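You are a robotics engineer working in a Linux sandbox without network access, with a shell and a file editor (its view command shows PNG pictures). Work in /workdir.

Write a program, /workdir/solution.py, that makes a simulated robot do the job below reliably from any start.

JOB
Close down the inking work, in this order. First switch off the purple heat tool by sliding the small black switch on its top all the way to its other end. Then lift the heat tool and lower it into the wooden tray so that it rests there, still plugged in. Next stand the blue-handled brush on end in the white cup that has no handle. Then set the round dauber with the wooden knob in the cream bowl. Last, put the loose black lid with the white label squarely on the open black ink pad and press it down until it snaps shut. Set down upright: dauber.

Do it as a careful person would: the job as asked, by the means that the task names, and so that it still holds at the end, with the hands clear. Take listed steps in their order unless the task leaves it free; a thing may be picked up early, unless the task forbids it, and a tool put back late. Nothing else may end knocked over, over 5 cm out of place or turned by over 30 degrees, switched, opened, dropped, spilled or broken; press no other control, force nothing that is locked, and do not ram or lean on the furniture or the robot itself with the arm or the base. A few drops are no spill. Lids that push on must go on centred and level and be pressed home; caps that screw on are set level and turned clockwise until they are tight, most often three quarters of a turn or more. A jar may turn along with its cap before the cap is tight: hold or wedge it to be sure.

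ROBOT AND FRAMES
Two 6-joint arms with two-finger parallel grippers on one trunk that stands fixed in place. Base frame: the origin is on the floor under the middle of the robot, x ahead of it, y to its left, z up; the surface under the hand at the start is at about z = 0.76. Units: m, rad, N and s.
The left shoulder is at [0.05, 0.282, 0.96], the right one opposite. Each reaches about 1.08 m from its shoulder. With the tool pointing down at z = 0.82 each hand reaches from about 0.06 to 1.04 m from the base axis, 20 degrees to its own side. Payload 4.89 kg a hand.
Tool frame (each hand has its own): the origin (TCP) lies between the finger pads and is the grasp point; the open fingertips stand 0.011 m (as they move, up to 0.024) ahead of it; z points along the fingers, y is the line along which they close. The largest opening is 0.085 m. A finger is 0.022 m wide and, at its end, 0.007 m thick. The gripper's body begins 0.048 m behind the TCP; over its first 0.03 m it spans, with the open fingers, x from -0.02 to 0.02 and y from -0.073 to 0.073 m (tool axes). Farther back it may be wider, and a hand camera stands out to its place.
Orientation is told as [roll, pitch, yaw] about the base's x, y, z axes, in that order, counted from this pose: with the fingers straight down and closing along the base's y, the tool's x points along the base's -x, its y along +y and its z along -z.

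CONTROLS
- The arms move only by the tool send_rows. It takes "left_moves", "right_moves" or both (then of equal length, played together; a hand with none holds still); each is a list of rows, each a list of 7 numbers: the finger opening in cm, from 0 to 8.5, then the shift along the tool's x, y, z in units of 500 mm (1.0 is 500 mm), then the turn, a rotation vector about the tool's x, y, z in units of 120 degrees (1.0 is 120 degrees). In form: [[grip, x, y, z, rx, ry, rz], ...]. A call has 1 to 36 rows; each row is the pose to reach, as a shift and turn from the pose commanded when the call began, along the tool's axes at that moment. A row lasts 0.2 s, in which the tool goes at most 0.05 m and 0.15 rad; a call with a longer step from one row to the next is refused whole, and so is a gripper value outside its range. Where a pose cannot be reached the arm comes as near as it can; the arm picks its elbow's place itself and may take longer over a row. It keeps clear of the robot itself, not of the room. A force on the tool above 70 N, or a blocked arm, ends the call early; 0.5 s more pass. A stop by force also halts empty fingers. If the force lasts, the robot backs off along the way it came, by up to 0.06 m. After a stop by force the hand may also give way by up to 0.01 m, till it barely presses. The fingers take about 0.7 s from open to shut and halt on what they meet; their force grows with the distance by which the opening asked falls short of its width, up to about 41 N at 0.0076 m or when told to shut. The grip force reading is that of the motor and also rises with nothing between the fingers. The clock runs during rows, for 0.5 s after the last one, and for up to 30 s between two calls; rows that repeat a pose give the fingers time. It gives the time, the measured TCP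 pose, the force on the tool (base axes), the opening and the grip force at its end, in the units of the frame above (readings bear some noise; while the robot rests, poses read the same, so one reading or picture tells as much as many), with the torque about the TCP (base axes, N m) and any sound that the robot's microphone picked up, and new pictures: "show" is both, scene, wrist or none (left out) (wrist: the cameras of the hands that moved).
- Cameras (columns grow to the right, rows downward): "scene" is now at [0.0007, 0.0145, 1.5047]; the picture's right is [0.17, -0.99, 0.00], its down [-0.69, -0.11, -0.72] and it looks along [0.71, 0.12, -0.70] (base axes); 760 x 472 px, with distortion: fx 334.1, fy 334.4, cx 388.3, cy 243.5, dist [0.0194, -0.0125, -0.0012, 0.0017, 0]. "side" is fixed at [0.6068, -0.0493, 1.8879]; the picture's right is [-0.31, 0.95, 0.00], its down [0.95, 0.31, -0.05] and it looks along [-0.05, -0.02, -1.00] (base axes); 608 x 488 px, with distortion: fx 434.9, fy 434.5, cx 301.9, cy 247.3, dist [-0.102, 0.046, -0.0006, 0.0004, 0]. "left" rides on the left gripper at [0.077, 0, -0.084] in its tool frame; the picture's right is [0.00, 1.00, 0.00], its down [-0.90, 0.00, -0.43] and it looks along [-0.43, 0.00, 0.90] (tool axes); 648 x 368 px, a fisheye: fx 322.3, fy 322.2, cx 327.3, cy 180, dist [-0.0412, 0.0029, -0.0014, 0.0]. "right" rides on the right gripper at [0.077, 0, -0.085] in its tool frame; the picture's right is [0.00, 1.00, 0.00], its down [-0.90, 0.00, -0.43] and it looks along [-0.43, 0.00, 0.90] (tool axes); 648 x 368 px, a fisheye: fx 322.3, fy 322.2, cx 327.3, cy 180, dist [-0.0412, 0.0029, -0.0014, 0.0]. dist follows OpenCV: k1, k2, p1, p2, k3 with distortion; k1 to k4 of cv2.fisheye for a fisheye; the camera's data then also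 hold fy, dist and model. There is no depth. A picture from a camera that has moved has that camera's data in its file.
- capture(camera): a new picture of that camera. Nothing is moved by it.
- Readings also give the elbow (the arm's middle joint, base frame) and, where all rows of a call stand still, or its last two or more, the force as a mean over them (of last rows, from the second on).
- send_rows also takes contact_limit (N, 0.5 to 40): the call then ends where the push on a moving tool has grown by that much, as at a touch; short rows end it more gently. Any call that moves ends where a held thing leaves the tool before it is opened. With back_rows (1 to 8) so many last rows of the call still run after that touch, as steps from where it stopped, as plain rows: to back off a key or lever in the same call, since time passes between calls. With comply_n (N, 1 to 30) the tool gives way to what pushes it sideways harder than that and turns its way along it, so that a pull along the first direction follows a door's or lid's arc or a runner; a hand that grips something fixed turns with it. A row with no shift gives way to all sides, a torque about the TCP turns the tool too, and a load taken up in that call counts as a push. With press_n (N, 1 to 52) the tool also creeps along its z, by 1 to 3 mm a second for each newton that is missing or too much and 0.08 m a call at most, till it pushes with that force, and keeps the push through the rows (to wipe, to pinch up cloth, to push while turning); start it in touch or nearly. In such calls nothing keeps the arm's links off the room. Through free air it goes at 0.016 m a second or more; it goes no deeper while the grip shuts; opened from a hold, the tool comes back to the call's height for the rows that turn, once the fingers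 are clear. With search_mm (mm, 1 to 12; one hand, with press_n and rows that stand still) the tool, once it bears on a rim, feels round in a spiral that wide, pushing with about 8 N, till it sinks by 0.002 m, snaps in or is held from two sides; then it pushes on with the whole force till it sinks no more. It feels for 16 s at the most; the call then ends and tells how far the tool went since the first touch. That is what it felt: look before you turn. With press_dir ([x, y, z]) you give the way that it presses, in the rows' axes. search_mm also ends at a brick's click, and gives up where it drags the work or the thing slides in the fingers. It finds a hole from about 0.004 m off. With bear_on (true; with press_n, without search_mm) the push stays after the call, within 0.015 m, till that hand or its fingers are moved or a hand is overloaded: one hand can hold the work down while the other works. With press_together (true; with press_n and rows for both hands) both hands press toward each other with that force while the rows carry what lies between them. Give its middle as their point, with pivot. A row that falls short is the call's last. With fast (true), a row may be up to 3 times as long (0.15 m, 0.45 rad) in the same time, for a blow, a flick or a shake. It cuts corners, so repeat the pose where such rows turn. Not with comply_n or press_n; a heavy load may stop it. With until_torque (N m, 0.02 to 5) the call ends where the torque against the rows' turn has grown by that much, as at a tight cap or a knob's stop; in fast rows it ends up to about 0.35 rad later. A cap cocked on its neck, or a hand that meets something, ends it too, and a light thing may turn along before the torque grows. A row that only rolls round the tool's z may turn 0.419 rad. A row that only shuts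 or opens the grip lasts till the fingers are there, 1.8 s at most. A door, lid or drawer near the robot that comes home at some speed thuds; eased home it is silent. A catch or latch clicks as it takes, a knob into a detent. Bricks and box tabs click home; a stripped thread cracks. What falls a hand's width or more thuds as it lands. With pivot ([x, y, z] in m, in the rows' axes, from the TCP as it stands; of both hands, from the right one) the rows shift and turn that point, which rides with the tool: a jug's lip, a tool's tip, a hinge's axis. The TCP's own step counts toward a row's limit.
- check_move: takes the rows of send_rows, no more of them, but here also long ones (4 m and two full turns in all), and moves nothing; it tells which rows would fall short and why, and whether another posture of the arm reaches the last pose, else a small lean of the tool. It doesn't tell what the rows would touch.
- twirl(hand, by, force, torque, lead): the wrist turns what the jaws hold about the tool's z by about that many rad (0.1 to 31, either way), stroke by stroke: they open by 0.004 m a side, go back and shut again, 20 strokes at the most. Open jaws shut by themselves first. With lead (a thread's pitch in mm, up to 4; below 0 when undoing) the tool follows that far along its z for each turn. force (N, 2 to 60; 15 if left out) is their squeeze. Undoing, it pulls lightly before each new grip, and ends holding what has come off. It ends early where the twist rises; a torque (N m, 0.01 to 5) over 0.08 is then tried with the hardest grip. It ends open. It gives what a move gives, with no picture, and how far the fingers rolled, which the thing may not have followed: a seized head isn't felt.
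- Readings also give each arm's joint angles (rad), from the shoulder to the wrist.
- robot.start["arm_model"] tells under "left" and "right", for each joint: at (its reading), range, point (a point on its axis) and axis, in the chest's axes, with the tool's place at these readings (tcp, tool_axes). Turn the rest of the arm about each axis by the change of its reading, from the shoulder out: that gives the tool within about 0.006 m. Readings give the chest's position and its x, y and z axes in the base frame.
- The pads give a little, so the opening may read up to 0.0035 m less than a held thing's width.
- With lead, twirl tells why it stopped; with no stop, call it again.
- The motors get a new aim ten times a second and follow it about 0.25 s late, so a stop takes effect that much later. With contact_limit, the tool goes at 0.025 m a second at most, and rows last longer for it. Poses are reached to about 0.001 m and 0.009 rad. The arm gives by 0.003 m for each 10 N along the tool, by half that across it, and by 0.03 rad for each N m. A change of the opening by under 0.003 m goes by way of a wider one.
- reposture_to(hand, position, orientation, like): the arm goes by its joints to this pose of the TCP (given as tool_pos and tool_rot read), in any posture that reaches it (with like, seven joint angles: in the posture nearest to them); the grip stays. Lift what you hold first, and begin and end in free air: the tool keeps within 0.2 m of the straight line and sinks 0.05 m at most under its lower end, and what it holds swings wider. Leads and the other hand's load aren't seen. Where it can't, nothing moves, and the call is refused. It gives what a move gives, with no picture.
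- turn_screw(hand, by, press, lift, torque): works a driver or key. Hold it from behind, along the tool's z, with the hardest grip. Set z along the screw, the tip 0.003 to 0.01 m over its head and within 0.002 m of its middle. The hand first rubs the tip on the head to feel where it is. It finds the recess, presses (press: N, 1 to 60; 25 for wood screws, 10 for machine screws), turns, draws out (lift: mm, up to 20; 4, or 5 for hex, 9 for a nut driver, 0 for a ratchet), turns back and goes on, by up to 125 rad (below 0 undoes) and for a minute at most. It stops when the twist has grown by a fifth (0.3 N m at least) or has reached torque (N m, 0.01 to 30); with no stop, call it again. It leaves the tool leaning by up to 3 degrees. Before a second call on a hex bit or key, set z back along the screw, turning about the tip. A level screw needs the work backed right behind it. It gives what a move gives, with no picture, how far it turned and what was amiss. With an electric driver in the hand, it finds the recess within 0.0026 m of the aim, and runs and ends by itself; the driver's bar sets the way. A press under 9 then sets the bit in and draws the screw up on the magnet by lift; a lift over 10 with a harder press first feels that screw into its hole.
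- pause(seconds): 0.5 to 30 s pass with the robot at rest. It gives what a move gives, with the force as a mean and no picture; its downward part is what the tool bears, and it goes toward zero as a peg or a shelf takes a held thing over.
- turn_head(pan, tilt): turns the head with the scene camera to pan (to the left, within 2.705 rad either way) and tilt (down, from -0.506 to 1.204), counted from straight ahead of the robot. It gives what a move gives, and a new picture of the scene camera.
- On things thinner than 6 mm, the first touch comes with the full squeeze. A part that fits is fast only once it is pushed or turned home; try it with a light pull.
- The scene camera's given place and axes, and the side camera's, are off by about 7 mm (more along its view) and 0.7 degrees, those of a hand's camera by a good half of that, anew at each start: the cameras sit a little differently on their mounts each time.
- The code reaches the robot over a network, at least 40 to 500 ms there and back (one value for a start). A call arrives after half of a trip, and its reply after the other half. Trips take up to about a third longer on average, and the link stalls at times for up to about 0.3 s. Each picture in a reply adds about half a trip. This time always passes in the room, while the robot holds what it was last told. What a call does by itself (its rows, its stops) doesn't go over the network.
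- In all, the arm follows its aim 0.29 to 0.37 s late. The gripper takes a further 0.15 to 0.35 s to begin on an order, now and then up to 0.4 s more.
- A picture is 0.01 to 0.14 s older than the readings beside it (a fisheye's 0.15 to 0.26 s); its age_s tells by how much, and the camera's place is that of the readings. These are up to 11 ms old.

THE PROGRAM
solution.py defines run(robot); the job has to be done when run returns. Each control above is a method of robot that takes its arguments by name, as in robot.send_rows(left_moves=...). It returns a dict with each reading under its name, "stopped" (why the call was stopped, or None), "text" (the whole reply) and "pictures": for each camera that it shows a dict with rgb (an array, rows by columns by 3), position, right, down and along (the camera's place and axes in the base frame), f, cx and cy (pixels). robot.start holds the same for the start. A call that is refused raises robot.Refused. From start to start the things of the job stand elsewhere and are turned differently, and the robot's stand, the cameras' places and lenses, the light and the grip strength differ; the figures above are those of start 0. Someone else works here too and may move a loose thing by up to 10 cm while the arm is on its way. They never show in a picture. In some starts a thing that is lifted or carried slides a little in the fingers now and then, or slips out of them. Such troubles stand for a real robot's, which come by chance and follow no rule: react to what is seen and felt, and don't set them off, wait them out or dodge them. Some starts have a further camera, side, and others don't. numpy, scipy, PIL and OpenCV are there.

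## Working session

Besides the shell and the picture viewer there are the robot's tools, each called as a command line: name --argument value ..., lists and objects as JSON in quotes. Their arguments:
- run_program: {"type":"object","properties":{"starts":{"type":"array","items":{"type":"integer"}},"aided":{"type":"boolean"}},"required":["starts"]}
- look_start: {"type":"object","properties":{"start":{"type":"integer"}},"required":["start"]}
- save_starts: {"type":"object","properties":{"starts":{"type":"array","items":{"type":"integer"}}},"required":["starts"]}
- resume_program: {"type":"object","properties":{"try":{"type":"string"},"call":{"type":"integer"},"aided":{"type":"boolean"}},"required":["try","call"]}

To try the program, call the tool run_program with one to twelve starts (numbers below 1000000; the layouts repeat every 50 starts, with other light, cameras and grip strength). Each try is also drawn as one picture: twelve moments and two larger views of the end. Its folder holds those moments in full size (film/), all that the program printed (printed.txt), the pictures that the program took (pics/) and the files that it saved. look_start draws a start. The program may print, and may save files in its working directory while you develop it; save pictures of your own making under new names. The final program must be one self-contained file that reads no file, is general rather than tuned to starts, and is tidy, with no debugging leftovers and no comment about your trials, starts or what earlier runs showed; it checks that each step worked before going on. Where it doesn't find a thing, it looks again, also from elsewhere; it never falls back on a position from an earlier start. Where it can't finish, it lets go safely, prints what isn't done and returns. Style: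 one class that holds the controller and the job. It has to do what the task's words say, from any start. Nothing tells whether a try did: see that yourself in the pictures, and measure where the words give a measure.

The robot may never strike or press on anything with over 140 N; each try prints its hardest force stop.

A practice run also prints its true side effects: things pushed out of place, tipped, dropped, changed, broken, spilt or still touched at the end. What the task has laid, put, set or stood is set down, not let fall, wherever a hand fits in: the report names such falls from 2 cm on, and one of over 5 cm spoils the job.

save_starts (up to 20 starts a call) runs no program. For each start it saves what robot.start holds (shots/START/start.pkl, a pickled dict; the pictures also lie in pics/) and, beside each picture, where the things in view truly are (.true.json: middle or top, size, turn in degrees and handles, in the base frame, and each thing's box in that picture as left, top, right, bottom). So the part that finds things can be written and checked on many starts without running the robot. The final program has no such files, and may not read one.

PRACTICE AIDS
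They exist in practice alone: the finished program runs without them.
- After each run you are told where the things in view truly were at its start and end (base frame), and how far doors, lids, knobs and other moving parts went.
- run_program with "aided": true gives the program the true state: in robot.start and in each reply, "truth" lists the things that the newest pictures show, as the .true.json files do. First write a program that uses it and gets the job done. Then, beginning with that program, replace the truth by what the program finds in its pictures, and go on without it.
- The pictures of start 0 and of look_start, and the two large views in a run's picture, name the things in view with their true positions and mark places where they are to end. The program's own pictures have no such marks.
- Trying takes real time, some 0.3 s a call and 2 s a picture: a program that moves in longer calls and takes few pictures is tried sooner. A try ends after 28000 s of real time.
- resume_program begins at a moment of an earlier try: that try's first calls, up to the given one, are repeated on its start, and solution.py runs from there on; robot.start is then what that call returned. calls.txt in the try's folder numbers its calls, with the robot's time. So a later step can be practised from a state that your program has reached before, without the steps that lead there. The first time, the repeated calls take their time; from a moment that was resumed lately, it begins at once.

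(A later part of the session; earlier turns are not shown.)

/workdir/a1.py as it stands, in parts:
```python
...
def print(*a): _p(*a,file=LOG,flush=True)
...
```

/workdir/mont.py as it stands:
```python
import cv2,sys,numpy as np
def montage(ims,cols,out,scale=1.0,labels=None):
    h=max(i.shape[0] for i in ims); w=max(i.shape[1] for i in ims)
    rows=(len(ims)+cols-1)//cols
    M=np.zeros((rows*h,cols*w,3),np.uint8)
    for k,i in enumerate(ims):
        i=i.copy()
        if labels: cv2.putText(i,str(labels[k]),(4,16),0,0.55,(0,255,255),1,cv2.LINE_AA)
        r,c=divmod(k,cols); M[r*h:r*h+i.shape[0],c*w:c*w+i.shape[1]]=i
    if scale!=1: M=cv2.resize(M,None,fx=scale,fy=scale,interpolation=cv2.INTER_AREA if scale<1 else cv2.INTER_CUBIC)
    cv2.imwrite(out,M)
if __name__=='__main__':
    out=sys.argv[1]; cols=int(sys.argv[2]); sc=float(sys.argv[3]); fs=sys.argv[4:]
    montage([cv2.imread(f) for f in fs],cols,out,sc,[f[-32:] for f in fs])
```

```bash
cd /workdir && python -c "
import cv2
from mont import montage
ims=[cv2.imread(f'runs/050_start{s}/film.png') for s in range(40,45)]
print(ims[0].shape)
montage([cv2.resize(i[420:540,1020:1260],None,fx=3.2,fy=3.2,interpolation=cv2.INTER_CUBIC) for i in ims],2,'v/a.png',1.0,list(range(40,45)))
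"; sed -n 620,940p solution.py
```

```text
(1000, 1280, 3)
            place = shifted(*grid[row + size, column + size, :2], TABLE) @ turned("z", yaws[turn[row, column]])
            yield [place @ turned("z", flip) @ shifted(*-centre) @ stance for flip in flips], score
            cv2.circle(best, (column, row), 8, -1, -1)

    def sightings(self, name, views, middle=(0.66, 0.08), span=(0.36, 0.56)):
        """Search views for a thing; give pairs of a quality and a pose, the best first."""
        found = []
        for stance in THINGS[name].stances:
            for starts, score in self.candidates(name, views, middle, span, stance):
                pose, support = self.best_fit(name, views, starts, FLAT, 8.0)
                # It may lie on or lean against something else.
                propped, better = self.fit(name, views, pose, FREE)
                if better > max(support + 0.15, 0.5) and propped[2, 3] > TABLE - 0.002:
                    pose, support = propped, better
                if name == "heat tool":
                    support *= 0.8 + 0.2 * self.switch_on(views, pose)[1]
                found.append((support * min(score / 0.22, 1) * (1 if stands(stance) else 0.9), pose))
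        return sorted(found, key=lambda entry: -entry[0])

    def find(self, name, views, *area):
        """Note where views show a thing; tell whether they do."""
        quality, pose = self.sightings(name, views, *area)[0]
        there = quality > THINGS[name].least
        if there:
            self.at[name] = pose
        return there

    def find_near(self, hand, name, pose, reach, distance):
        views = [self.look_at(hand, (*pose[:2, 3], TABLE), yaw, distance) for yaw in (-1.3, 0, 1.3)]
        return self.find(name, views, pose[:2, 3], (reach, reach))

    def seek(self, hand, name):
        """Look for a thing round its last place, then wherever views from high up hint at it."""
        if self.load and self.load.name == "heat tool":
            # Carried about, it would sweep the table with its cord.
            self.put_back()
        last = self.at.get(name)
        if last is not None and self.safely(self.find_near, hand, name, last, 0.16, 0.3):
            # If it has not moved, the view that missed it was a poor one.
            if apart(last, self.at[name]) < 0.008 and abs(turn_between(last, self.at[name], THINGS[name].period)) < 0.1:
                self.strictness[name] *= 0.6
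            return
        views = []
        for surveyor in sorted(SIDE, key=lambda side: side != hand):
            views += self.survey(surveyor)
            self.park(surveyor)
            for quality, pose in self.sightings(name, views)[:3]:
                if quality > 0.35 and self.safely(self.find_near, hand, name, pose, 0.06, 0.22):
                    return
            self.park(hand)
        self.at.pop(name, None)
        raise RuntimeError(f"the {name} is not to be seen")

    def pose_of(self, hand, name):
        if name not in self.at:
            self.seek(hand, name)
        return self.at[name]

    def track(self, name, views, least=0.55, update=True):
        """Tell whether a thing is still at its place, and refine that."""
        pose, support = self.fit(name, views, self.at[name])
        there = support > least * self.strictness[name] and apart(pose, self.at[name]) < 0.012
        if there and update and support > least:
            self.at[name] = pose
        return there

    def confirm(self, hand, name, views, least=0.55, update=True):
        """Go on only if a thing is still at its place; else find it again and begin the step anew."""
        if not self.track(name, views, least, update):
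            self.seek(hand, name)
            raise RuntimeError(f"the {name} was not seen at its place")

    def measure_load(self, view):
        """Measure how the thing in the hand sits between the fingers."""
        tool = self.tool(self.load.hand)
        known = tool @ self.load.pose
        pose, support = self.fit(self.load.name, [view], known, GRIPPED, 12.0, tool)
        starts = [raised(known, height) for height in (-0.005, 0.005)]
        slid, better = self.best_fit(self.load.name, [view], starts, GRIPPED, 12.0, tool)
        if better > support + 0.08:
            pose, support = slid, better
        if support > 0.5:
            self.load.pose = inv(tool) @ pose

    def switch_on(self, views, pose):
        """The switch's place along a heat tool, and how well it is seen."""
        starts = [pose @ shifted(x) for x in (SWITCH_ON, SWITCH_OFF)]
        switch, support = self.best_fit("switch", views, starts, (0.005, 0.005, 0, 0, 0, 0), 6.0)
        return (inv(pose) @ switch)[0, 3], support

    def note_roll(self, views):
        """Note how far the heat tool has rolled: if its switch is not on top, its feet tell."""
        name = "heat tool"
        pose = self.at[name] @ turned("x", -roll_of(self.at[name]))
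        if self.switch_on(views, pose)[1] < 0.5:
            pose, _ = self.best_fit(name, views, [pose, pose @ shifted(0.045) @ turned("z", np.pi)], FREE)
            starts = [pose @ turned("x", roll) for roll in (-2.05, -1.5, 1.5, 2.05)]
            pose, _ = self.best_fit("feet", views, starts, (0, 0, 0, 0.05, 0, 0), 5.0, pose)
        self.at[name] = pose

    def dark_lines(self, views, middle, reach, cell=0.002):
        """A function that tells, for places on the table, how much a thin line like the cord darkens them."""
        grid = self.plane(middle, (reach, reach), TABLE + 0.003, cell)
        line, cover = np.zeros((2, *grid.shape[:2]))
        for view in views:
            pixels = self.project(view, grid)
            shade = self.sample(view.colour, pixels).max(axis=-1)
            filled = cv2.morphologyEx(shade, cv2.MORPH_CLOSE, np.ones((7, 7)))
            clear = self.sample(view.clear, pixels)
            line += clear * np.minimum(filled - shade, 0.5)
            cover += clear
        line = cv2.GaussianBlur((line + 0.02) / (cover + 0.2), (0, 0), 0.8)
        return lambda places: map_coordinates(line, ((places[:, :2] - grid[0, 0, :2]) / cell).T[::-1], order=1)

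    def trace_cord(self, views, pose, length=0.5, step=0.01):
        """Follow the cord from the heat tool's rear along the darkest thin line.

        Returns a row for each step: x, y and heading.
        """
        rear = placed(pose, (0.1, 0, 0))[:2]
        darkness = self.dark_lines(views, rear, length + 0.02)
        bends = np.linspace(-0.5, 0.5, 11)
        paths = np.array([[[*rear, yaw_of(pose) + bend]] for bend in bends * 2])
        scores = np.zeros(len(paths))
        for _ in range(round(length / step)):
            paths, scores = np.repeat(paths, len(bends), axis=0), np.repeat(scores, len(bends))
            bend = np.resize(bends, len(paths))
            heading = paths[:, -1, 2] + bend
            place = paths[:, -1, :2] + step * np.column_stack([np.cos(heading), np.sin(heading)])
            fresh = norm(paths[:, :-3, :2] - place[:, None], axis=-1).min(axis=1, initial=1) > 0.015
            scores = scores + fresh * darkness(place) - 0.3 * bend ** 2
            paths = np.append(paths, np.column_stack([place, heading])[:, None], axis=1)
            order = np.argsort(-scores)
            _, first = np.unique(np.round(paths[order, -1] / (0.003, 0.003, 0.25)), axis=0, return_index=True)
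            keep = order[np.sort(first)[:600]]
            paths, scores = paths[keep], scores[keep]
        return paths[0]

    # ------------------------------------------------------------ handling

    def approach(self, hand, name, grips, opening, width):
        """Hover over the best of some grips on a thing, once the thing is seen to be there.

        Grips are pairs of a tool pose in the thing's frame and a cost; the chosen pose is
        returned, drawn back so far that fingers shut to the thing's width clear what it lies on.
        """
        tips, place = np.vstack(self.fingers(width)), self.pose_of(hand, name)
        options, body = [], placed(place, THINGS[name].cloud)
        for grip, cost in grips:
            pose = place @ grip
            floor = body[norm(body[:, :2] - pose[:2, 3], axis=1) < 0.04, 2].min()
            if pose[2, 2] < -0.6:
                short = max(max(floor, TABLE) + 0.0005 - placed(pose, tips)[:, 2].min(), 0)
                options.append((pose @ shifted(z=short / pose[2, 2]), cost))
        pose = options[self.choose(hand, options, opening, name)][0]
        self.travel(hand, raised(pose, 0.1), opening)
        self.confirm(hand, name, [self.look(hand)], THINGS[name].least)
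        return inv(place) @ pose

    def descend(self, hand, name, grip):
        """Come down to a pose on a thing, looking on the way whether it stays there."""
        for height in (0.035, 0.0):
            self.lower(hand, raised(self.at[name] @ grip, height))
            self.confirm(hand, name, [self.look(hand)], 0.4 if height else 0.3, update=height > 0)
        self.settle(hand, self.at[name] @ grip)

    def pick(self, hand, name, grip, widths):
        """Grip a thing from over it; it must be within widths between the fingers."""
        opening = self.opening[hand]
        self.descend(hand, name, grip)
        self.jaws(hand, 0)
        if not widths[0] < self.width(hand) < widths[1]:
            self.jaws(hand, opening)
            raise RuntimeError(f"the fingers missed the {name}")
        pose = inv(grip)
        pose[[0, 2], 3] = (inv(self.tool(hand)) @ self.at[name])[[0, 2], 3]
        self.load = SimpleNamespace(hand=hand, name=name, pose=pose, width=self.width(hand), origin=self.at[name])
        self.strictness[name] = 1.0

    def over(self, site, spot, height=0.0):
        """The tool pose that holds the load over a spot, given in a site's frame."""
        return raised(self.at[site] @ spot @ inv(self.load.pose), height)

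    def bring(self, site, spot, height, ahead=0.0):
        """Carry the load over a spot, looking at the site from a little ahead on the camera's side."""
        hand, goal = self.load.hand, self.over(site, spot, height)
        self.travel(hand, shifted(*unit(goal[:2, 0]) * ahead) @ goal)
        self.confirm(hand, site, [self.look(hand)], 0.5)
        self.move(hand, self.over(site, spot, height), 0.02)

    def set_down(self, site, spot, force, gap, aside=0.0):
        """Lower the load onto a spot until it bears, and let go.

        Fingers that have closed further tell that it hangs lower. If it bears too early,
        as on a rim, it is set down that far aside along its own x.
        """
        hand = self.load.hand
        sag = THINGS[self.load.name].sag if self.width(hand) < self.load.width - 0.003 else 0
        self.lower(hand, self.over(site, spot, 0.03 + sag))
        self.confirm(hand, site, [self.look(hand)], 0.3, update=False)
        if self.touch_down(hand, self.over(site, spot), force, 0.008) > 0.0065 and aside:
            spot = spot @ shifted(aside)
            self.rise(hand, 0.01)
            self.move(hand, self.over(site, spot, 0.028))
            self.touch_down(hand, self.over(site, spot), force, 0.008)
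        self.release(self.at[site] @ spot, gap)

    def release(self, pose, gap):
        """Open the fingers by a gap and note the pose in which the load stays."""
        hand = self.load.hand
        self.at[self.load.name], self.load = pose, None
        self.jaws(hand, min(self.width(hand) + gap, WIDE))

    def put_back(self):
        """Set the load down where it came from."""
        hand, goal = self.load.hand, self.load.origin @ inv(self.load.pose)
        self.travel(hand, raised(goal, 0.025))
        self.touch_down(hand, goal, 2, 0.025)
        self.release(self.load.origin, 0.015)

    def may_be_in(self, name, site, reach=0.08):
        """Whether a thing is near a site, or else lost from sight."""
        return site in self.at and (name not in self.at or apart(self.at[name], self.at[site]) < reach)

    # ----------------------------------------------------------- heat tool

    @staticmethod
    def tool_grips(along, height, rolls=(0, -0.3, 0.3)):
        return [(shifted(along) @ turned("XZY", (roll, flip, pitch)) @ DOWN @ shifted(z=-height),
                 (abs(roll) + abs(pitch)) / 30)
                for flip, roll, pitch in product((0, np.pi), rolls, (0, -0.3, 0.3))]

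    def switch_off(self):
        """Rest the shut fingertips on the switch and draw it to the rear."""
        hand, name = "right", "heat tool"
        grips = [(shifted(z=SWITCH_TOP + 0.012) @ grip, cost) for grip, cost in self.tool_grips(0, self.fingertip(0))]
        grip = self.approach(hand, name, grips, WIDE, 0)
        place, support = self.switch_on([self.look(hand)], self.at[name])
        grip = shifted(place if support > 0.6 else SWITCH_ON) @ grip
        self.jaws(hand, 0)
        self.descend(hand, name, grip)
        if abs(self.touch_down(hand, raised(self.tool(hand), -0.012), 3, 0.008)) > 0.006:
            raise RuntimeError("the fingertips missed the switch")
        self.rise(hand, -0.0025)
        self.move(hand, shifted(*self.at[name][:3, 0] * 0.017) @ self.tool(hand), 0.002)
        self.rise(hand, 0.03)
        self.travel(hand, raised(self.at[name] @ grip, 0.05), WIDE)

    def is_switched_off(self):
        views = [self.look("right")]
        if "heat tool" not in self.at or not self.track("heat tool", views):
            return False
        place, support = self.switch_on(views, self.at["heat tool"])
        return support > 0.6 and place > SWITCH_OFF - 0.003

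    @staticmethod
    def tray_spots(grip):
        """The heat tool's poses in the tray, either way round and as upright as the hand can lean."""
        lean = np.arctan2(grip[1, 2], -grip[2, 2])
        roll = np.clip(lean, -0.7, 0.7) - lean
        height = TRAY_FLOOR + 0.03 * np.cos(roll) + 0.018 * abs(np.sin(roll))
        rest = shifted(-0.009, -0.015 * np.sign(roll), height) @ turned("x", roll)
        return [turned("z", flip) @ rest for flip in (0, np.pi)]

    def tool_route(self, cord, grip):
        """The cost and the tool poses of the best way over the tray: in reach, and uncurling the cord."""
        start, onward, routes = self.at["heat tool"], cord[25:40, 2].mean(), []
        away = onward + wrap(CORD_WAY - onward)
        for spot in self.tray_spots(grip):
            end = self.at["tray"] @ spot
            yaw = away + wrap(yaw_of(end) - away)
            stops = np.linspace((*start[:2, 3], yaw_of(start), roll_of(start)), (*end[:2, 3], yaw, roll_of(end)), 13)
            poses = [shifted(x, y, CARRY_LEVEL) @ turned("ZX", angles) @ grip for x, y, *angles in stops]
            routes.append((abs(yaw - away) + 5 * sum(not self.reaches("right", pose) for pose in poses), poses))
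        return min(routes, key=lambda route: route[0])

    def lift_tool(self):
        """Pick the heat tool up and carry it over the tray; if it lies on its side, grip it beside the switch."""
        hand, name = "right", "heat tool"
        for needed in (name, "tray"):
            self.pose_of(hand, needed)
        views = self.survey(hand)
        self.confirm(hand, name, views, 0.4, update=False)
        self.note_roll(views)
        views = [self.without(view, name, self.at[name]) for view in views]
        self.confirm(hand, "tray", views, 0.4, update=False)
        for paper in PAPERS:
            if paper not in self.homes and self.find(paper, self.bare(views), *CORD_ZONE):
                self.homes[paper] = self.at[paper]
        cord, roll = self.trace_cord(views, self.at[name]), roll_of(self.at[name])
        if stands(self.at[name]):
            grips, opening = self.tool_grips(0.012, -0.003), 0.072
        else:
            self.rightings += 1
            grips, opening = self.tool_grips(0.042, 0, [0.55 * np.sign(roll) - roll]), 0.066
        grips = [(grip, cost + self.tool_route(cord, grip)[0] / 300) for grip, cost in grips]
        grip = self.approach(hand, name, grips, opening, 0.05)
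        self.pick(hand, name, grip, (0.044, 0.06))
        self.tour(hand, self.tool_route(cord, grip)[1])

    def twist(self):
        """The torque with which the cord tries to roll the held heat tool."""
        torques = [self.robot.pause(seconds=0.5)["right_ft_torque"] for _ in range(16)]
        return np.mean(torques, axis=0) @ (self.tool("right") @ self.load.pose)[:3, 0]

    def untwist(self, spot, twist):
        """Turn the heat tool end for end with its cord's twist, or else lift the loops out; give its spot."""
        hand, poses = "right", [self.over("tray", spot, 0.1)]
        turns = [turned("z", angle) @ spot for angle in np.linspace(0, np.pi * np.sign(twist), 13)]
        if all(self.reaches(hand, self.over("tray", turn, 0.1)) for turn in turns):
            spot, poses = turns[-1], [self.over("tray", turn, 0.1) for turn in turns]
        else:
            poses.append(self.over("tray", spot, 0.38))
        self.tour(hand, poses)
        return spot

    def stow_tool(self):
        hand = "right"
        if not self.load:
            self.lift_tool()
        spot = min(self.tray_spots(inv(self.load.pose)),
```

```bash
cd /workdir && sed -n 940,1235p solution.py; for s in 40 43; do cat runs/050_start$s/printed.txt; done
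```

```text
        spot = min(self.tray_spots(inv(self.load.pose)),
                   key=lambda spot: norm((self.over("tray", spot) - self.tool(hand))[:3, :3]))
        self.bring("tray", spot, 0.07, 0.04)
        self.lower(hand, self.over("tray", spot, 0.03))
        twist = self.twist()
        if abs(twist) > TIPPING_TWIST:
            spot = self.untwist(spot, twist)
            self.bring("tray", spot, 0.07, 0.04)
        self.set_down("tray", spot, 5, 0.02, -0.006)
        self.withdraw(hand)

    def is_in_tray(self):
        """On its side the heat tool passes only if it cannot be righted. A jolted switch is put back."""
        hand, name = "right", "heat tool"
        if name not in self.at or not self.may_be_in(name, "tray"):
            return False
        spot, yaw = placed(self.at["tray"], (0, 0, 0.03)), yaw_of(self.at["tray"])
        views = [self.look_at(hand, spot, wrap(yaw + turn), 0.25) for turn in (np.pi / 2, 0)]
        if not (self.track(name, views) or self.find(name, views, spot[:2], (0.1, 0.1))):
            return False
        self.note_roll(views)
        self.confirm(hand, "tray", [self.without(view, name, self.at[name]) for view in views])
        tray, pose = self.at["tray"], self.at[name]
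        if apart(tray, pose) > 0.035 or abs(turn_between(tray, pose, np.pi)) > 0.3:
            return False
        if not stands(pose):
            return self.rightings > 3
        place, support = self.switch_on(views, pose)
        if support > 0.6 and place < SWITCH_OFF - 0.004:
            self.switch_off()
        return True

    # --------------------------------------------------------------- brush

    @staticmethod
    def brush_grips():
        """Leaning grips with the camera over the end that will go down, the bristles if it can be."""
        return [(turned("z", flip) @ shifted(along) @ turned("ZY", (skew, 0.44)) @ DOWN,
                 abs(along - 0.025) / 5 + 0.003 * flip + abs(skew) / 50)
                for flip, along, skew in product((0, np.pi), (0.025, 0.045, 0.06), (0, -0.3, 0.3))]

    def lift_brush(self):
        """Pick the brush up. Gripped askew, it turns into line as the fingers shut."""
        grip = self.approach("left", "brush", self.brush_grips(), 0.028, 0.01)
        self.pick("left", "brush", grip, (0.004, 0.021))
        self.load.pose = self.load.pose @ turned("z", turn_between(DOWN, grip, np.pi))
        self.load.pose[1, 3] = 0
        self.rise("left", 0.06, 0.02)

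    def stand_brush(self):
        hand = "left"
        if not self.load:
            self.lift_brush()
        cup = self.pose_of(hand, "cup")
        from_foot = shifted(BRUSH_END) @ turned("z", np.pi * (self.load.pose[0, 0] > 0))
        spots, options = [], []
        for yaw in np.radians(range(-180, 180, 15)):
            spot = shifted(z=CUP_FLOOR) @ turned("ZY", (yaw, 0.3 - np.pi / 2)) @ from_foot
            handle = placed(cup @ turned("z", yaw), (0.07, 0, 0))[:2]
            others = [norm(handle - self.at[name][:2, 3]) for name in ("dauber", "bowl", "lid") if name in self.at]
            spots.append(spot)
            options.append((self.over("cup", spot), -min([0.16, *others]) / 5))
        spot = spots[self.choose(hand, options, 0.03, "cup")]
        yaw = yaw_of(self.over("cup", spot) @ DOWN)
        self.confirm(hand, "cup", [self.look_at(hand, placed(cup, (0, 0, 0.04)), yaw, 0.24)])
        self.travel(hand, self.over("cup", spot, 0.1))
        if self.move(hand, self.over("cup", spot, 0.035), 0.004, contact_limit=2):
            raise RuntimeError("the brush met the cup's rim")
        self.set_down("cup", spot, 1.5, 0.02)
        self.withdraw(hand)

    def is_in_cup(self):
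        if not self.may_be_in("brush", "cup", 0.12):
            return False
        spot, yaw = placed(self.at["cup"], (0, 0, 0.1)), self.posture("left", self.tool("left"))[0][[0, 3]].sum()
        views = [self.look_at("left", spot, yaw + turn, 0.24) for turn in (0, 1.5)]
        self.confirm("left", "cup", views)
        views = [self.without(view, "cup", self.at["cup"]) for view in views]
        starts = [self.at["cup"] @ turned("z", yaw) @ shifted(-0.02, 0, CUP_FLOOR) @ turned("y", 0.55 - np.pi / 2)
                  @ shifted(BRUSH_END) @ turned("z", flip)
                  for yaw, flip in product(np.radians(range(0, 360, 15)), (0, np.pi))]
        pose, support = self.best_fit("brush", views, [*starts, self.at.get("brush", starts[0])], FREE)
        foot = placed(inv(self.at["cup"]) @ pose, (-np.sign(pose[2, 0]) * BRUSH_END, 0, 0))
        inside = support > 0.55 and abs(pose[2, 0]) > 0.6 and norm(foot) < 0.042
        if inside:
            self.at["brush"] = pose
        return inside

    # -------------------------------------------------------------- dauber

    @staticmethod
    def dauber_grips(pose):
        """Round the disc if it stands, else slantwise round the knob: shallow if a rim props it up."""
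        if stands(pose):
            return [(shifted(z=0.01) @ turned("ZY", (yaw, pitch)) @ DOWN @ shifted(z=-0.021), -pitch / 30)
                    for yaw, pitch in product(np.radians(range(-90, 91, 30)), (0, -0.25))]
        below, back = np.arctan2(-pose[2, 1], -pose[2, 0]), 0.021 if pose[2, 2] > 0.3 else 0.012
        return [(shifted(z=0.053) @ turned("ZYZ", (below, -slant, flip)) @ DOWN @ shifted(z=-back),
                 abs(slant - 1.1) / 50)
                for slant, flip in product((0.8, 0.95, 1.1, 1.25), (0, np.pi))]

    def set_dauber(self):
        hand, name = "left", "dauber"
        spots = [shifted(z=BOWL_FLOOR) @ turned("z", yaw) for yaw in np.radians(range(-180, 180, 15))]
        if not self.load:
            bowl, pose = self.pose_of(hand, "bowl"), self.pose_of(hand, name)
            if not stands(pose):
                # A hand that holds the knob slantwise has no view of the bowl.
                self.confirm(hand, "bowl", [self.look_at(hand, bowl[:3, 3], 0, 0.24)])
            grips = [(grip, cost) for grip, cost in self.dauber_grips(pose)
                     if any(self.allows(hand, bowl @ spot @ grip) for spot in spots)]
            grip = self.approach(hand, name, grips, 0.055 if stands(pose) else 0.042, 0.025)
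            self.pick(hand, name, grip, (0.018, 0.038))
            self.rise(hand, 0.03, 0.015)
        self.pose_of(hand, "bowl")
        spot = spots[self.choose(hand, [(self.over("bowl", spot), 0) for spot in spots], 0.043)]
        if stands(self.load.origin):
            self.bring("bowl", spot, 0.075)
            self.set_down("bowl", spot, 2, 0.01)
        else:
            self.travel(hand, self.over("bowl", spot, 0.05))
            self.touch_down(hand, self.over("bowl", spot), 2, 0.008)
            self.release(self.at["bowl"] @ spot, 0.01)
        self.withdraw(hand)

    def is_in_bowl(self):
        if not self.may_be_in("dauber", "bowl"):
            return False
        views = [self.look_at("left", placed(self.at["bowl"], (0, 0, 0.02)), 0, 0.2)]
        self.confirm("left", "bowl", views)
        starts = [self.at["bowl"] @ shifted(x, y, BOWL_FLOOR) for x, y in product((0, -0.01, 0.01), repeat=2)]
        pose, support = self.best_fit("dauber", views, starts)
        if support > 0.53:
            self.at["dauber"] = pose
        return support > 0.53

    # ----------------------------------------------------------------- lid

    def lid_grips(self):
        """Grips across the lid with the fingertips level with its rim."""
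        return [(shifted(along) @ turned("ZY", (flip, pitch)) @ DOWN @ shifted(z=-self.fingertip(0.069)),
                 abs(along) / 3 + abs(pitch) / 30)
                for flip, along, pitch in product((0, np.pi), (0, -0.02, 0.02), (0, -0.3, 0.3))]

    def has_snapped(self):
        return "snap" in self.heard

    def press_lid(self, hand, goal, force):
        self.settle(hand, raised(goal, 0.01))
        if self.touch_down(hand, goal, 4, pace=0.001) < -0.004:
            raise RuntimeError("the lid did not meet the pad")
        self.follow(hand, [self.tool(hand)] * 8, press_n=force)
        self.rise(hand, force * 0.0004)

    def close_pad(self):
        """Lower the lid onto the pad and press; if it does not snap, press its middle with the fingertips."""
        hand = "left"
        if self.has_snapped():
            return
        if not self.load:
            if not self.may_be_in("lid", "pad", 0.12):
                self.confirm(hand, "pad", [self.look_at(hand, self.pose_of(hand, "pad")[:3, 3], 0, 0.2)])
            self.pick(hand, "lid", self.approach(hand, "lid", self.lid_grips(), 0.081, 0.069), (0.063, 0.073))
            self.rise(hand, 0.04, 0.015)
        self.pose_of(hand, "pad")
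        spots = [shifted(z=LID_SHUT) @ turned("z", flip) for flip in (0, np.pi)]
        spot = spots[self.choose(hand, [(self.over("pad", spot), 0) for spot in spots], WIDE, "pad")]
        self.bring("pad", spot, 0.055, -0.03)
        self.lower(hand, self.over("pad", spot, 0.018))
        self.look(hand)
        self.press_lid(hand, self.over("pad", spot), 18)
        self.release(self.at["pad"] @ spot, 0.013)
        self.rise(hand, 0.05)
        if not self.has_snapped():
            self.jaws(hand, 0)
            top = placed(self.at["lid"], (0, 0, THINGS["lid"].level))
            goal = shifted(*top - placed(self.tool(hand), (0, 0, self.fingertip(0)))) @ self.tool(hand)
            self.move(hand, raised(goal, 0.02))
            self.press_lid(hand, goal, 30)
            self.travel(hand, raised(goal, 0.06), WIDE)
        if not self.has_snapped():
            self.seek(hand, "lid")
            raise RuntimeError("the lid does not snap shut")

    def is_shut(self):
        if not self.has_snapped():
            return False
        self.pose_of("left", "lid")
        self.confirm("left", "lid", [self.look("left")])
        return self.may_be_in("lid", "pad", 0.008)

    # --------------------------------------------------------------- paper

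    def bare(self, views):
        """Views in which what may lie on the papers, or pass for them, is masked."""
        for name in self.at.keys() & {"heat tool", "tray", "lid"}:
            views = [self.without(view, name, self.at[name]) for view in views]
        return views

    def stray_papers(self):
        return [name for name, home in self.homes.items()
                if apart(self.at[name], home) > 0.04 or abs(turn_between(self.at[name], home, np.pi)) > np.radians(25)]

    def paper_holds(self, name):
        """Tool poses with both fingertips on a paper, each with its opening and the table that they cover."""
        edge = THINGS[name].cloud[:, :2].max(axis=0)
        for opening, x, y, yaw in product((0.07, 0.045, 0.02), (0, -0.025, 0.025), (0, -0.017, 0.017),
                                          np.radians(range(-180, 180, 30))):
            grip = shifted(x, y) @ turned("z", yaw) @ DOWN @ shifted(z=-self.fingertip(opening))
            across = opening / 2 + np.linspace(-0.004, 0.012, 5)
            prints = placed(grip, list(product(np.linspace(-0.015, 0.015, 7), [*across, *-across], [0])))
            if (abs(prints[:, :2]) < edge + 0.006).all():
                yield grip, opening, prints

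    def slide_paper(self, name):
        """Set the fingertips on a paper and draw it home, or only so far that they do not drag the cord."""
        hand = "right"
        views = self.bare([self.look_at(hand, self.at[name][:3, 3], 0, 0.24)])
        if not self.track(name, views):
            raise RuntimeError(f"the {name} was not seen at its place")
        start, home = self.at[name], self.homes[name]
        way = np.append((home - start)[:2, 3], turn_between(start, home, np.pi))
        route = [shifted(*start[:2, 3] + (x, y), TABLE) @ turned("z", yaw_of(start) + yaw)
                 for x, y, yaw in np.linspace(0, way, int(norm(way / (0.01, 0.01, 0.2))) + 2)]
        darkness, options, holds = self.dark_lines(views, start[:2, 3], 0.25), [], []
        for grip, opening, prints in self.paper_holds(name):
            if self.reaches(hand, route[-1] @ grip):
                met = np.maximum.accumulate([darkness(placed(pose, prints)).max() for pose in route])
                options.append((route[0] @ grip, (met[0] + met.mean() - opening) / 10))
                holds.append((grip, opening, route[:(met < CORD_SHADE).sum() + 3][-1]))
        grip, opening, end = holds[self.choose(hand, options, 0.05)]
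        self.travel(hand, raised(route[0] @ grip, 0.02), opening)
        if abs(self.touch_down(hand, route[0] @ grip, 2)) > 0.004:
            raise RuntimeError(f"the fingertips missed the {name}")
        self.move(hand, end @ inv(route[0]) @ self.tool(hand), 0.004, press_n=4)
        self.rise(hand, 0.03)

    def slide_papers_back(self):
        for name in self.stray_papers():
            self.slide_paper(name)

    def are_papers_home(self):
        views = self.bare(self.survey("right"))
        for name, home in self.homes.items():
            self.at[name] = home
            if not (self.track(name, views, 0.5) or self.find(name, views, *CORD_ZONE)):
                closer = self.bare([self.look_at("right", home[:3, 3], yaw, 0.3) for yaw in (-1.3, 0, 1.3)])
                if not (self.track(name, closer, 0.4) or self.find(name, closer, *CORD_ZONE)):
                    raise RuntimeError(f"the {name} is not to be seen")
        return not self.stray_papers()

    # ------------------------------------------------------------- the job

    def safely(self, action, *arguments):
        """What an action gives, or False if it runs into trouble."""
        try:
            result = action(*arguments)
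        except (RuntimeError, ValueError, self.robot.Refused) as trouble:
            print(f"Trouble: {trouble}.")
            return False
        return result is None or result

    def attempt(self, act, is_done):
        """Do a step until it is seen to be done; tell whether it is."""
        self.heard = ""
        for _ in range(12):
            self.safely(act)
            if not self.load and self.safely(is_done):
                return True
        if self.load:
            self.safely(self.put_back)
        return False

    def run(self):
        steps = [("right", "switch off the heat tool", self.switch_off, self.is_switched_off),
                 ("right", "lay the heat tool in the tray", self.stow_tool, self.is_in_tray),
                 ("left", "stand the brush in the cup", self.stand_brush, self.is_in_cup),
                 ("left", "set the dauber in the bowl", self.set_dauber, self.is_in_bowl),
                 ("left", "shut the ink pad with its lid", self.close_pad, self.is_shut),
                 ("right", "slide back the paper that the cord dragged", self.slide_papers_back, self.are_papers_home)]
        self.safely(self.prepare) or self.safely(self.prepare)
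        while steps:
            hand, _, act, is_done = steps[0]
            done = self.attempt(act, is_done)
            if done:
                steps.pop(0)
            if not (done and steps and steps[0][0] == hand):
                self.safely(self.park, hand)
            if not done:
                break
        for _, wording, _, _ in steps:
            print(f"Not done: {wording}.")


def run(robot):
    InkingJob(robot).run()
Trouble: the heat tool was not seen at its place.
Trouble: the heat tool slipped out of the fingers.
Trouble: the heat tool was not seen at its place.
Trouble: the heat tool was not seen at its place.
Trouble: the heat tool slipped out of the fingers.
Trouble: the heat tool was not seen at its place.
```

View /workdir/v/a.png

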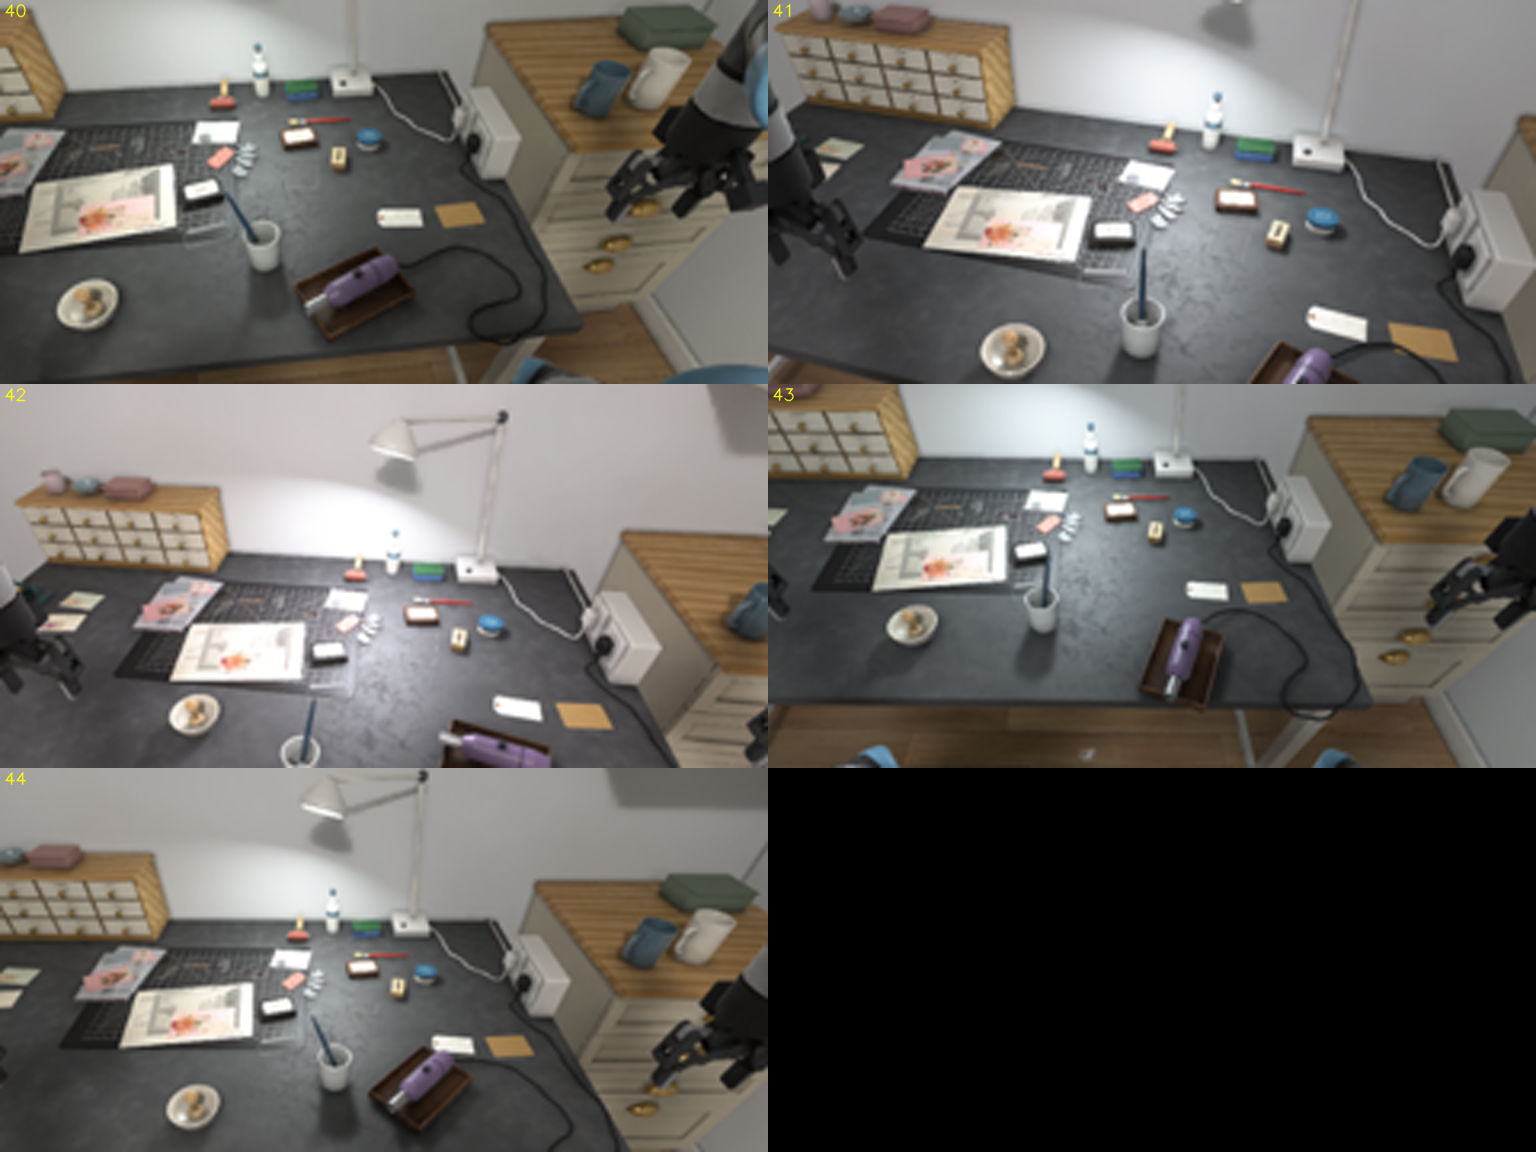

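```bash
cd /workdir && sed -n 1,175p runs/050_start43/calls.txt | cut -c1-190; ls runs/050_start43/pics | grep png | head -70
```

```text
1 2.6 s send_rows
2 5.5 s send_rows
3 8.2 s send_rows
4 9.5 s send_rows
5 9.8 s capture
6 14.2 s send_rows
7 15.5 s send_rows
8 15.8 s capture
9 20.2 s send_rows
10 21.5 s send_rows
11 21.8 s capture
12 26.2 s send_rows
13 27.5 s send_rows
14 27.8 s capture
15 31.1 s send_rows
16 32.4 s send_rows
17 32.6 s capture
18 37.8 s send_rows
19 39.1 s send_rows
20 39.4 s capture
21 44.6 s send_rows
22 47.3 s send_rows
23 48.5 s send_rows
24 48.8 s capture
25 53.2 s send_rows
26 54.5 s send_rows
27 54.7 s capture
28 59.2 s send_rows
29 60.5 s send_rows
30 60.8 s capture
31 65.2 s send_rows
32 66.5 s send_rows
33 66.7 s capture
34 69.4 s send_rows
35 70.7 s send_rows
36 71.0 s capture
37 75.2 s send_rows
38 76.5 s send_rows
39 76.7 s capture
40 81.5 s send_rows
41 101.0 s send_rows
42 102.3 s send_rows
43 102.5 s capture
44 103.9 s send_rows
45 104.2 s capture
46 106.4 s send_rows
47 109.8 s send_rows
48 111.1 s send_rows
49 111.3 s capture
50 113.7 s send_rows
51 115.0 s send_rows
52 115.2 s capture
53 116.5 s send_rows
54 117.6 s send_rows
55 118.7 s send_rows
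56 121.8 s send_rows
57 122.9 s send_rows
58 125.6 s send_rows
59 126.7 s send_rows
60 128.0 s send_rows
61 129.3 s send_rows
62 129.6 s capture
63 132.6 s send_rows
64 133.9 s send_rows
65 134.2 s capture
66 138.6 s send_rows
67 139.9 s send_rows
68 140.2 s capture
69 144.6 s send_rows
70 145.9 s send_rows
71 146.2 s capture
72 150.6 s send_rows
73 152.0 s send_rows
74 152.2 s capture
75 159.4 s send_rows
76 160.7 s send_rows
77 161.0 s capture
78 164.6 s send_rows
79 165.9 s send_rows
80 166.2 s capture
81 168.7 s send_rows
82 169.9 s send_rows
83 170.2 s capture
84 171.4 s send_rows
85 172.4 s send_rows
86 173.5 s send_rows
87 175.9 s send_rows
88 178.7 s send_rows
89 181.6 s send_rows
90 182.9 s send_rows
91 183.2 s capture
92 187.6 s send_rows
93 188.9 s send_rows
94 189.1 s capture
95 193.5 s send_rows
96 194.9 s send_rows
97 195.1 s capture
98 199.6 s send_rows
99 200.9 s send_rows
100 201.1 s capture
101 208.0 s send_rows
102 209.3 s send_rows
103 209.5 s capture
104 213.2 s send_rows
105 214.5 s send_rows
106 214.7 s capture
107 218.4 s send_rows
108 219.7 s send_rows
109 219.9 s capture
110 224.1 s send_rows
111 225.4 s send_rows
112 225.6 s capture
113 230.1 s send_rows
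114 231.3 s send_rows
115 231.6 s capture
116 236.0 s send_rows
117 237.3 s send_rows
118 237.5 s capture
119 242.0 s send_rows
120 243.3 s send_rows
121 243.5 s capture
122 250.5 s send_rows
123 251.9 s send_rows
124 252.1 s capture
125 255.7 s send_rows
126 257.1 s send_rows
127 257.3 s capture
128 259.8 s send_rows
129 261.1 s send_rows
130 261.3 s capture
131 262.5 s send_rows
132 263.6 s send_rows
133 265.9 s send_rows
134 274.1 s send_rows
135 276.6 s send_rows
136 278.5 s send_rows
137 279.8 s send_rows
138 280.0 s capture
139 281.6 s send_rows
140 284.2 s send_rows
141 285.5 s pause
142 286.7 s pause
143 287.9 s pause
144 289.2 s pause
145 290.4 s pause
146 291.7 s pause
147 292.9 s pause
148 294.2 s pause
149 295.4 s pause
150 296.7 s pause
151 297.9 s pause
152 299.2 s pause
153 300.4 s pause
154 301.6 s pause
155 302.9 s pause
156 304.1 s pause
157 305.2 s send_rows
158 306.5 s send_rows
159 306.8 s capture
160 312.1 s send_rows
161 313.6 s send_rows
162 315.5 s send_rows
163 323.7 s send_rows
164 326.2 s send_rows
165 327.5 s send_rows
166 327.8 s capture
167 336.1 s send_rows
168 338.6 s send_rows
169 339.9 s send_rows
170 340.1 s capture
171 347.4 s send_rows
172 351.2 s send_rows
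173 352.4 s send_rows
174 352.7 s capture
175 356.4 s send_rows
000_left.png
000_right.png
000_scene.png
000_side.png
006_left.png
010_left.png
014_left.png
018_left.png
022_left.png
026_left.png
031_right.png
035_right.png
039_right.png
043_right.png
047_right.png
051_right.png
057_right.png
059_right.png
064_right.png
068_right.png
080_right.png
083_right.png
087_right.png
090_right.png
094_right.png
098_right.png
101_right.png
105_right.png
114_right.png
118_right.png
121_right.png
125_right.png
128_right.png
132_right.png
135_right.png
139_right.png
142_right.png
146_right.png
149_right.png
153_right.png
156_right.png
159_right.png
168_right.png
191_right.png
199_right.png
204_right.png
208_left.png
212_left.png
215_left.png
223_left.png
229_left.png
236_left.png
239_left.png
242_left.png
245_left.png
248_left.png
258_left.png
262_left.png
270_left.png
273_left.png
276_left.png
280_left.png
283_left.png
290_left.png
294_left.png
305_left.png
309_right.png
312_right.png
316_right.png
319_right.png
```

```bash
cd /workdir && sed -n 336,376p solution.py; cat mk.sh; cat dev.py; cat lg.sh
```

```text
        for level in np.arange(min(here[2, 3], goal[2, 3]), 1.2, 0.015):
            start, end = (raised(pose, max(level - pose[2, 3], 0)) for pose in (here, goal))
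            across = self.path(hand, start, end, 0.025)
            if all(points[:, 2].min() > CLUTTER and self.room(points) > 0.018
                   for points in (placed(pose, body) for pose in (start, *across))):
                break
        if start[2, 3] > here[2, 3] + 0.002:
            self.move(hand, start, 0.025)
        if opening is not None:
            self.opening[hand] = opening
        across = self.path(hand, self.tool(hand), end, 0.025 if self.load else 0.04)
        self.follow(hand, across + self.path(hand, end, goal, 0.025))

    def allows(self, hand, pose):
        """Whether the arm can come down to a pose, with its wrist and camera off the table."""
        lowest = placed(pose, WRIST)[:, 2].min()
        return lowest > TABLE + 0.02 and self.reaches(hand, pose) and self.reaches(hand, raised(pose, 0.1))

    def choose(self, hand, options, opening, without=None, enough=0.02):
        """Of pairs of a tool pose and a cost, the index of the best with room round it."""
        body, merits = self.bulk(opening), []
        for pose, cost in options:
            room = self.room(placed(pose, body), without, enough) if self.allows(hand, pose) else -np.inf
            for other in self.blocked:
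                cost += 0.02 * np.exp(-apart(pose, other) / 0.01 - norm((pose - other)[:3, :3]))
            merits.append(room - cost - 0.001 * abs(self.posture(hand, pose)[0][3]))
        if max(merits, default=-np.inf) == -np.inf:
            raise RuntimeError(f"it is out of the {hand} hand's reach")
        return int(np.argmax(merits))

    # ------------------------------------------------------------- cameras

    def view_of(self, hand, picture, tool, opening):
        """A picture of a hand camera, with what is needed to measure in it."""
        given = np.eye(4)
        given[:3] = np.transpose([picture[key] for key in ("right", "down", "along", "position")])
        view = SimpleNamespace(
            given=given, camera=given @ self.mount[hand], dist=picture["dist"],
            colour=np.log(picture["rgb"].astype(np.float32) + 12),
            focus=np.array([picture["f"], picture["fy"]]), middle=np.array([picture["cx"], picture["cy"]]))
        rows, columns = np.indices(view.colour.shape[:2])
#!/bin/bash
# build a dev solution.py; extra python lines as arguments
cd /workdir; sed 's/^        quality, pose = self.sightings(name, views, \*area).*/&; self.quality = quality/' main.py > solution.py; cat dev.py >> solution.py; for l in "$@"; do echo "$l" >> solution.py; done
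python3 -c "import ast;ast.parse(open('/workdir/solution.py').read())"


# ---------------------------------------------------------------- dev wrapper
import pickle, time, traceback, builtins
_N={'heat tool':'heat tool','tray':'tray for finished cards','brush':'wash brush','cup':'rinsing cup','dauber':'ink dauber','bowl':'dye bowl','pad':'black ink pad','lid':'ink pad lid','card':'kraft backing card','tag':'white tag'}
_LOG=open('log.txt','w')
def print(*a): builtins.print(*a,file=_LOG,flush=True)
np.set_printoptions(precision=1,suppress=True,linewidth=200)
class Spy:
    def __init__(s,robot):
        s.r=robot; s.start=robot.start; s.Refused=robot.Refused; s.truth={}; s.first={}; s.calls=0; s.job=None; s.t=0; s.other=None; s.take(s.start)
    def take(s,o):
        s.t=o.get('t',s.t)
        for th in o.get('truth') or []:
            n=th['name']
            if n=='ink pad lid':
                if s.other is None and th['centre'][2]>0.772 and th['centre'][0]>0.88: s.other=th['centre']
                if s.other is not None and norm(np.subtract(s.other,th['centre']))<0.01: continue
            old=s.truth.get(n); s.first.setdefault(n,th); s.truth[n]=th
            held=s.job and s.job.load and _N[s.job.load.name]==n
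            if old and 'cord' not in n and 'switch' not in n and not held and not getattr(s,'was',None)==n and norm(np.subtract(old['centre'],th['centre']))>0.004:
                print('   MOVED',n,old['centre'],old.get('yaw'),'->',th['centre'],th.get('yaw'),th.get('tilt'))
            if held: s.was=n
            elif getattr(s,'was',None)==n: s.was=None
        for l in o['text'].split('\n'):
            if 'heard' in l: print('  ',l)
        if o.get('stopped') and 'as much as was asked' not in o['stopped']: print('   STOP',o['stopped'][:160])
        return o
    def __getattr__(s,k):
        def f(**kw):
            s.calls+=1; return s.take(getattr(s.r,k)(**kw))
        return f
class Dev(InkingJob):
    n=0
    def err(s,name,p):
        t=s.robot.truth.get(_N.get(name))
        if not t: return ''
        c=placed(p,{'dauber':(0,0,0.035),'lid':(0,0,0.0065),'cup':(0,0,0.04),'bowl':(0,0,0.0215),'tray':(0,0,0.0125),'pad':(0,0,0.0085),'heat tool':(0,0,-0.002)}.get(name,(0,0,0)))
        per=THINGS[name].period; dy=(yaw_of(p)-np.radians(t['yaw'])+per/2)%per-per/2 if per else 0
        return f"err {(c-t['centre'])*1000} {np.degrees(dy):.1f} tilt {t['tilt']}"
    def view_of(s,hand,picture,tool,opening):
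        import inspect
        tag='-'.join([f.function for f in inspect.stack()[1:8] if f.function not in('look','f','g','run','attempt','<listcomp>','<module>')][:2][::-1])
        P=dict(picture); P.update(tool=(tool[:3,3],tool[:3,:3]),truth=dict(s.robot.truth),hand=hand,tag=tag,width=opening,mount=s.mount[hand],at=dict(s.at),load=s.load and dict(vars(s.load)))
        pickle.dump(P,open(f'{s.n:02d}_{tag}.pkl','wb')); s.tag=f'{s.n:02d} c{s.robot.calls} {tag}'; s.n+=1
        return super().view_of(hand,picture,tool,opening)
    def fit(s,*a,**k):
        s.last=super().fit(*a,**k); s.sup=s.last[1]; return s.last
    def best_fit(s,name,*a,**k):
        r=super().best_fit(name,*a,**k); s.sup=r[1]
        if not getattr(s,'finding',0): print('  ',s.tag,'best',name,round(r[1],2),s.err(name,r[0]))
        return r
    def switch_on(s,*a):
        r=super().switch_on(*a)
        if not getattr(s,'finding',0): print('   switch at',round(r[0]*1000,1),s.robot.truth.get('heat tool switch',{}).get('now'))
        return r
    def sightings(s,*a,**k):
        s.finding=1; r=super().sightings(*a,**k); s.finding=0; return r
    def find(s,name,*a,**k):
        s.finding=1; r=super().find(name,*a,**k); s.finding=0
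        print('  ',s.tag,'find',name,r,round(getattr(s,'quality',0),2),s.err(name,s.at[name]) if r else ''); return r
    def track(s,name,*a,**k):
        r=super().track(name,*a,**k); print('  ',s.tag,'track',name,r,round(s.last[1],2),s.err(name,s.last[0])); return r
    def measure_load(s,view):
        s.finding=1; super().measure_load(view); s.finding=0
    def look(s,hand):
        v=super().look(hand); L=s.load
        if L and L.hand==hand:
            T=s.tool(hand); print('  ',s.tag,'load',L.name,round(s.sup,2) if L.name=='lid' else '',s.err(L.name,T@L.pose),'w',round(s.width(hand)*1000,1))
        return v
    def touch_down(s,*a,**k):
        r=super().touch_down(*a,**k); print('   touch',round(r*1000,1),bool(s.now['stopped'])); return r
    dropped=()
    def follow(s,hand,poses,**k):
        D=globals().get('DROP',{})
        if s.load and s.load.name in D and s.load.name not in s.dropped and not k and apart(poses[0],poses[-1])>0.06 and (s.load.name!='brush' or apart(poses[-1],s.at['cup'])<0.2):
            rng=np.random.default_rng(int(np.abs(s.robot.start['right_tool_pos']).sum()*1e4)+len(s.load.name)+globals().get('SEED',0))
            s.dropped+=(s.load.name,); lo,hi,tilt=D[s.load.name]; fr=rng.uniform(lo,hi); n=max(int(len(poses)*fr),1)
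            super().follow(hand,poses[:n])
            if tilt: s.move(hand,s.tool(hand)@shifted(z=0.02)@turned('y',tilt*rng.choice([-1,1]))@shifted(z=-0.02))
            print('   DROP',s.load.name,round(fr,2),s.tool(hand)[:3,3]*1000)
            L=s.load; s.load=None; s.jaws(hand,min(s.width(hand)+0.02,WIDE)); s.at[L.name]=shifted(*s.tool(hand)[:2,3],TABLE)@THINGS[L.name].stances[0]; s.jaws(hand,0)
            raise RuntimeError('injected drop')
        r=super().follow(hand,poses,**k)
        if 'press_n' in k and hand=='right': print('   press',r,s.now[hand+'_wrist_force'],(s.tool(hand)-poses[-1])[:3,3]*1000,s.opening[hand])
        return r
    def pick(s,hand,name,*a):
        super().pick(hand,name,*a)
        if name=='dauber' and globals().get('SINK') and not s.__dict__.get('sunk'):
            s.sunk=1; h=np.random.default_rng(int(np.abs(s.robot.start['right_tool_pos']).sum()*1e4)).uniform(*SINK); L=s.load; s.load=None
            s.jaws(hand,0.042); s.rise(hand,h,0.01); s.jaws(hand,0); s.load=L; print('   SINK',round(h*1000),s.width(hand))
    def twist(s):
        r=super().twist(); print('   TWIST',round(r,3),'spin',round(s.posture('right',s.tool('right'))[0][3],2)); return r
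    def untwist(s,spot,twist):
        r=super().untwist(spot,twist); print('   UNTWIST','turn' if r is not spot else 'lift'); s.again=1; return r
    def set_down(s,site,spot,*a):
        if site=='tray' and s.__dict__.pop('again',0): s.lower('right',s.over('tray',spot,0.03)); s.twist()
        return super().set_down(site,spot,*a)
    def note_roll(s,views):
        s.finding=1; super().note_roll(views); s.finding=0; print('   ROLL',round(np.degrees(roll_of(s.at['heat tool']))),s.err('heat tool',s.at['heat tool']))
    def press_lid(s,hand,goal,force):
        if s.load and globals().get('WEAK'): force=WEAK
        return super().press_lid(hand,goal,force)
    def trace_cord(s,*a,**k):
        r=super().trace_cord(*a,**k); np.save('cord.npy',r); print('   cord',np.degrees(r[::10,2]).round()); return r
    def attempt(s,*a):
        f=[x for x in a if callable(x)][0]; print('STEP',f.__name__,'call',s.robot.calls,'t',s.robot.t)
        if f.__name__==globals().get('STOP_AT'):
            s.look_at('right',(0.62,-0.3,TABLE),0,0.42); s.look_at('right',(0.62,-0.3,TABLE),-1.6,0.42); raise SystemExit
        if f.__name__ in globals().get('SKIP',()): return True
        r=super().attempt(*a); print('RESULT',f.__name__,r); return r
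def run(robot):
    spy=Spy(robot); j=spy.job=Dev(spy); t=time.process_time()
    try: j.run()
    except SystemExit: pass
    except Exception: print(traceback.format_exc()); builtins.print('CRASH')
    for n,th in spy.truth.items():
        a=spy.first[n]; d=norm(np.subtract(a['centre'],th['centre'])); y=abs((th.get('yaw',0)-a.get('yaw',0)+90)%180-90)
        if (d>0.004 or y>5) and 'cord' not in n: print('END',n,f'moved {d*1000:.0f} turned {y:.0f}',th['centre'],th.get('tilt'),th.get('now',''))
    print('cpu',round(time.process_time()-t),'t',spy.t,'pics',j.n)
#!/bin/bash
# short digest of run folders
for d in "$@"; do echo "== $d"; grep -E "Trouble|DROP|MOVED|STOP|False|END (kraft|white|pink|square|scrap|black|rins|dye|tray)|Not done|Error|cpu" $d/log.txt | grep -v "touch .* False" | cut -c1-190 | head -${N:-30}; done
```

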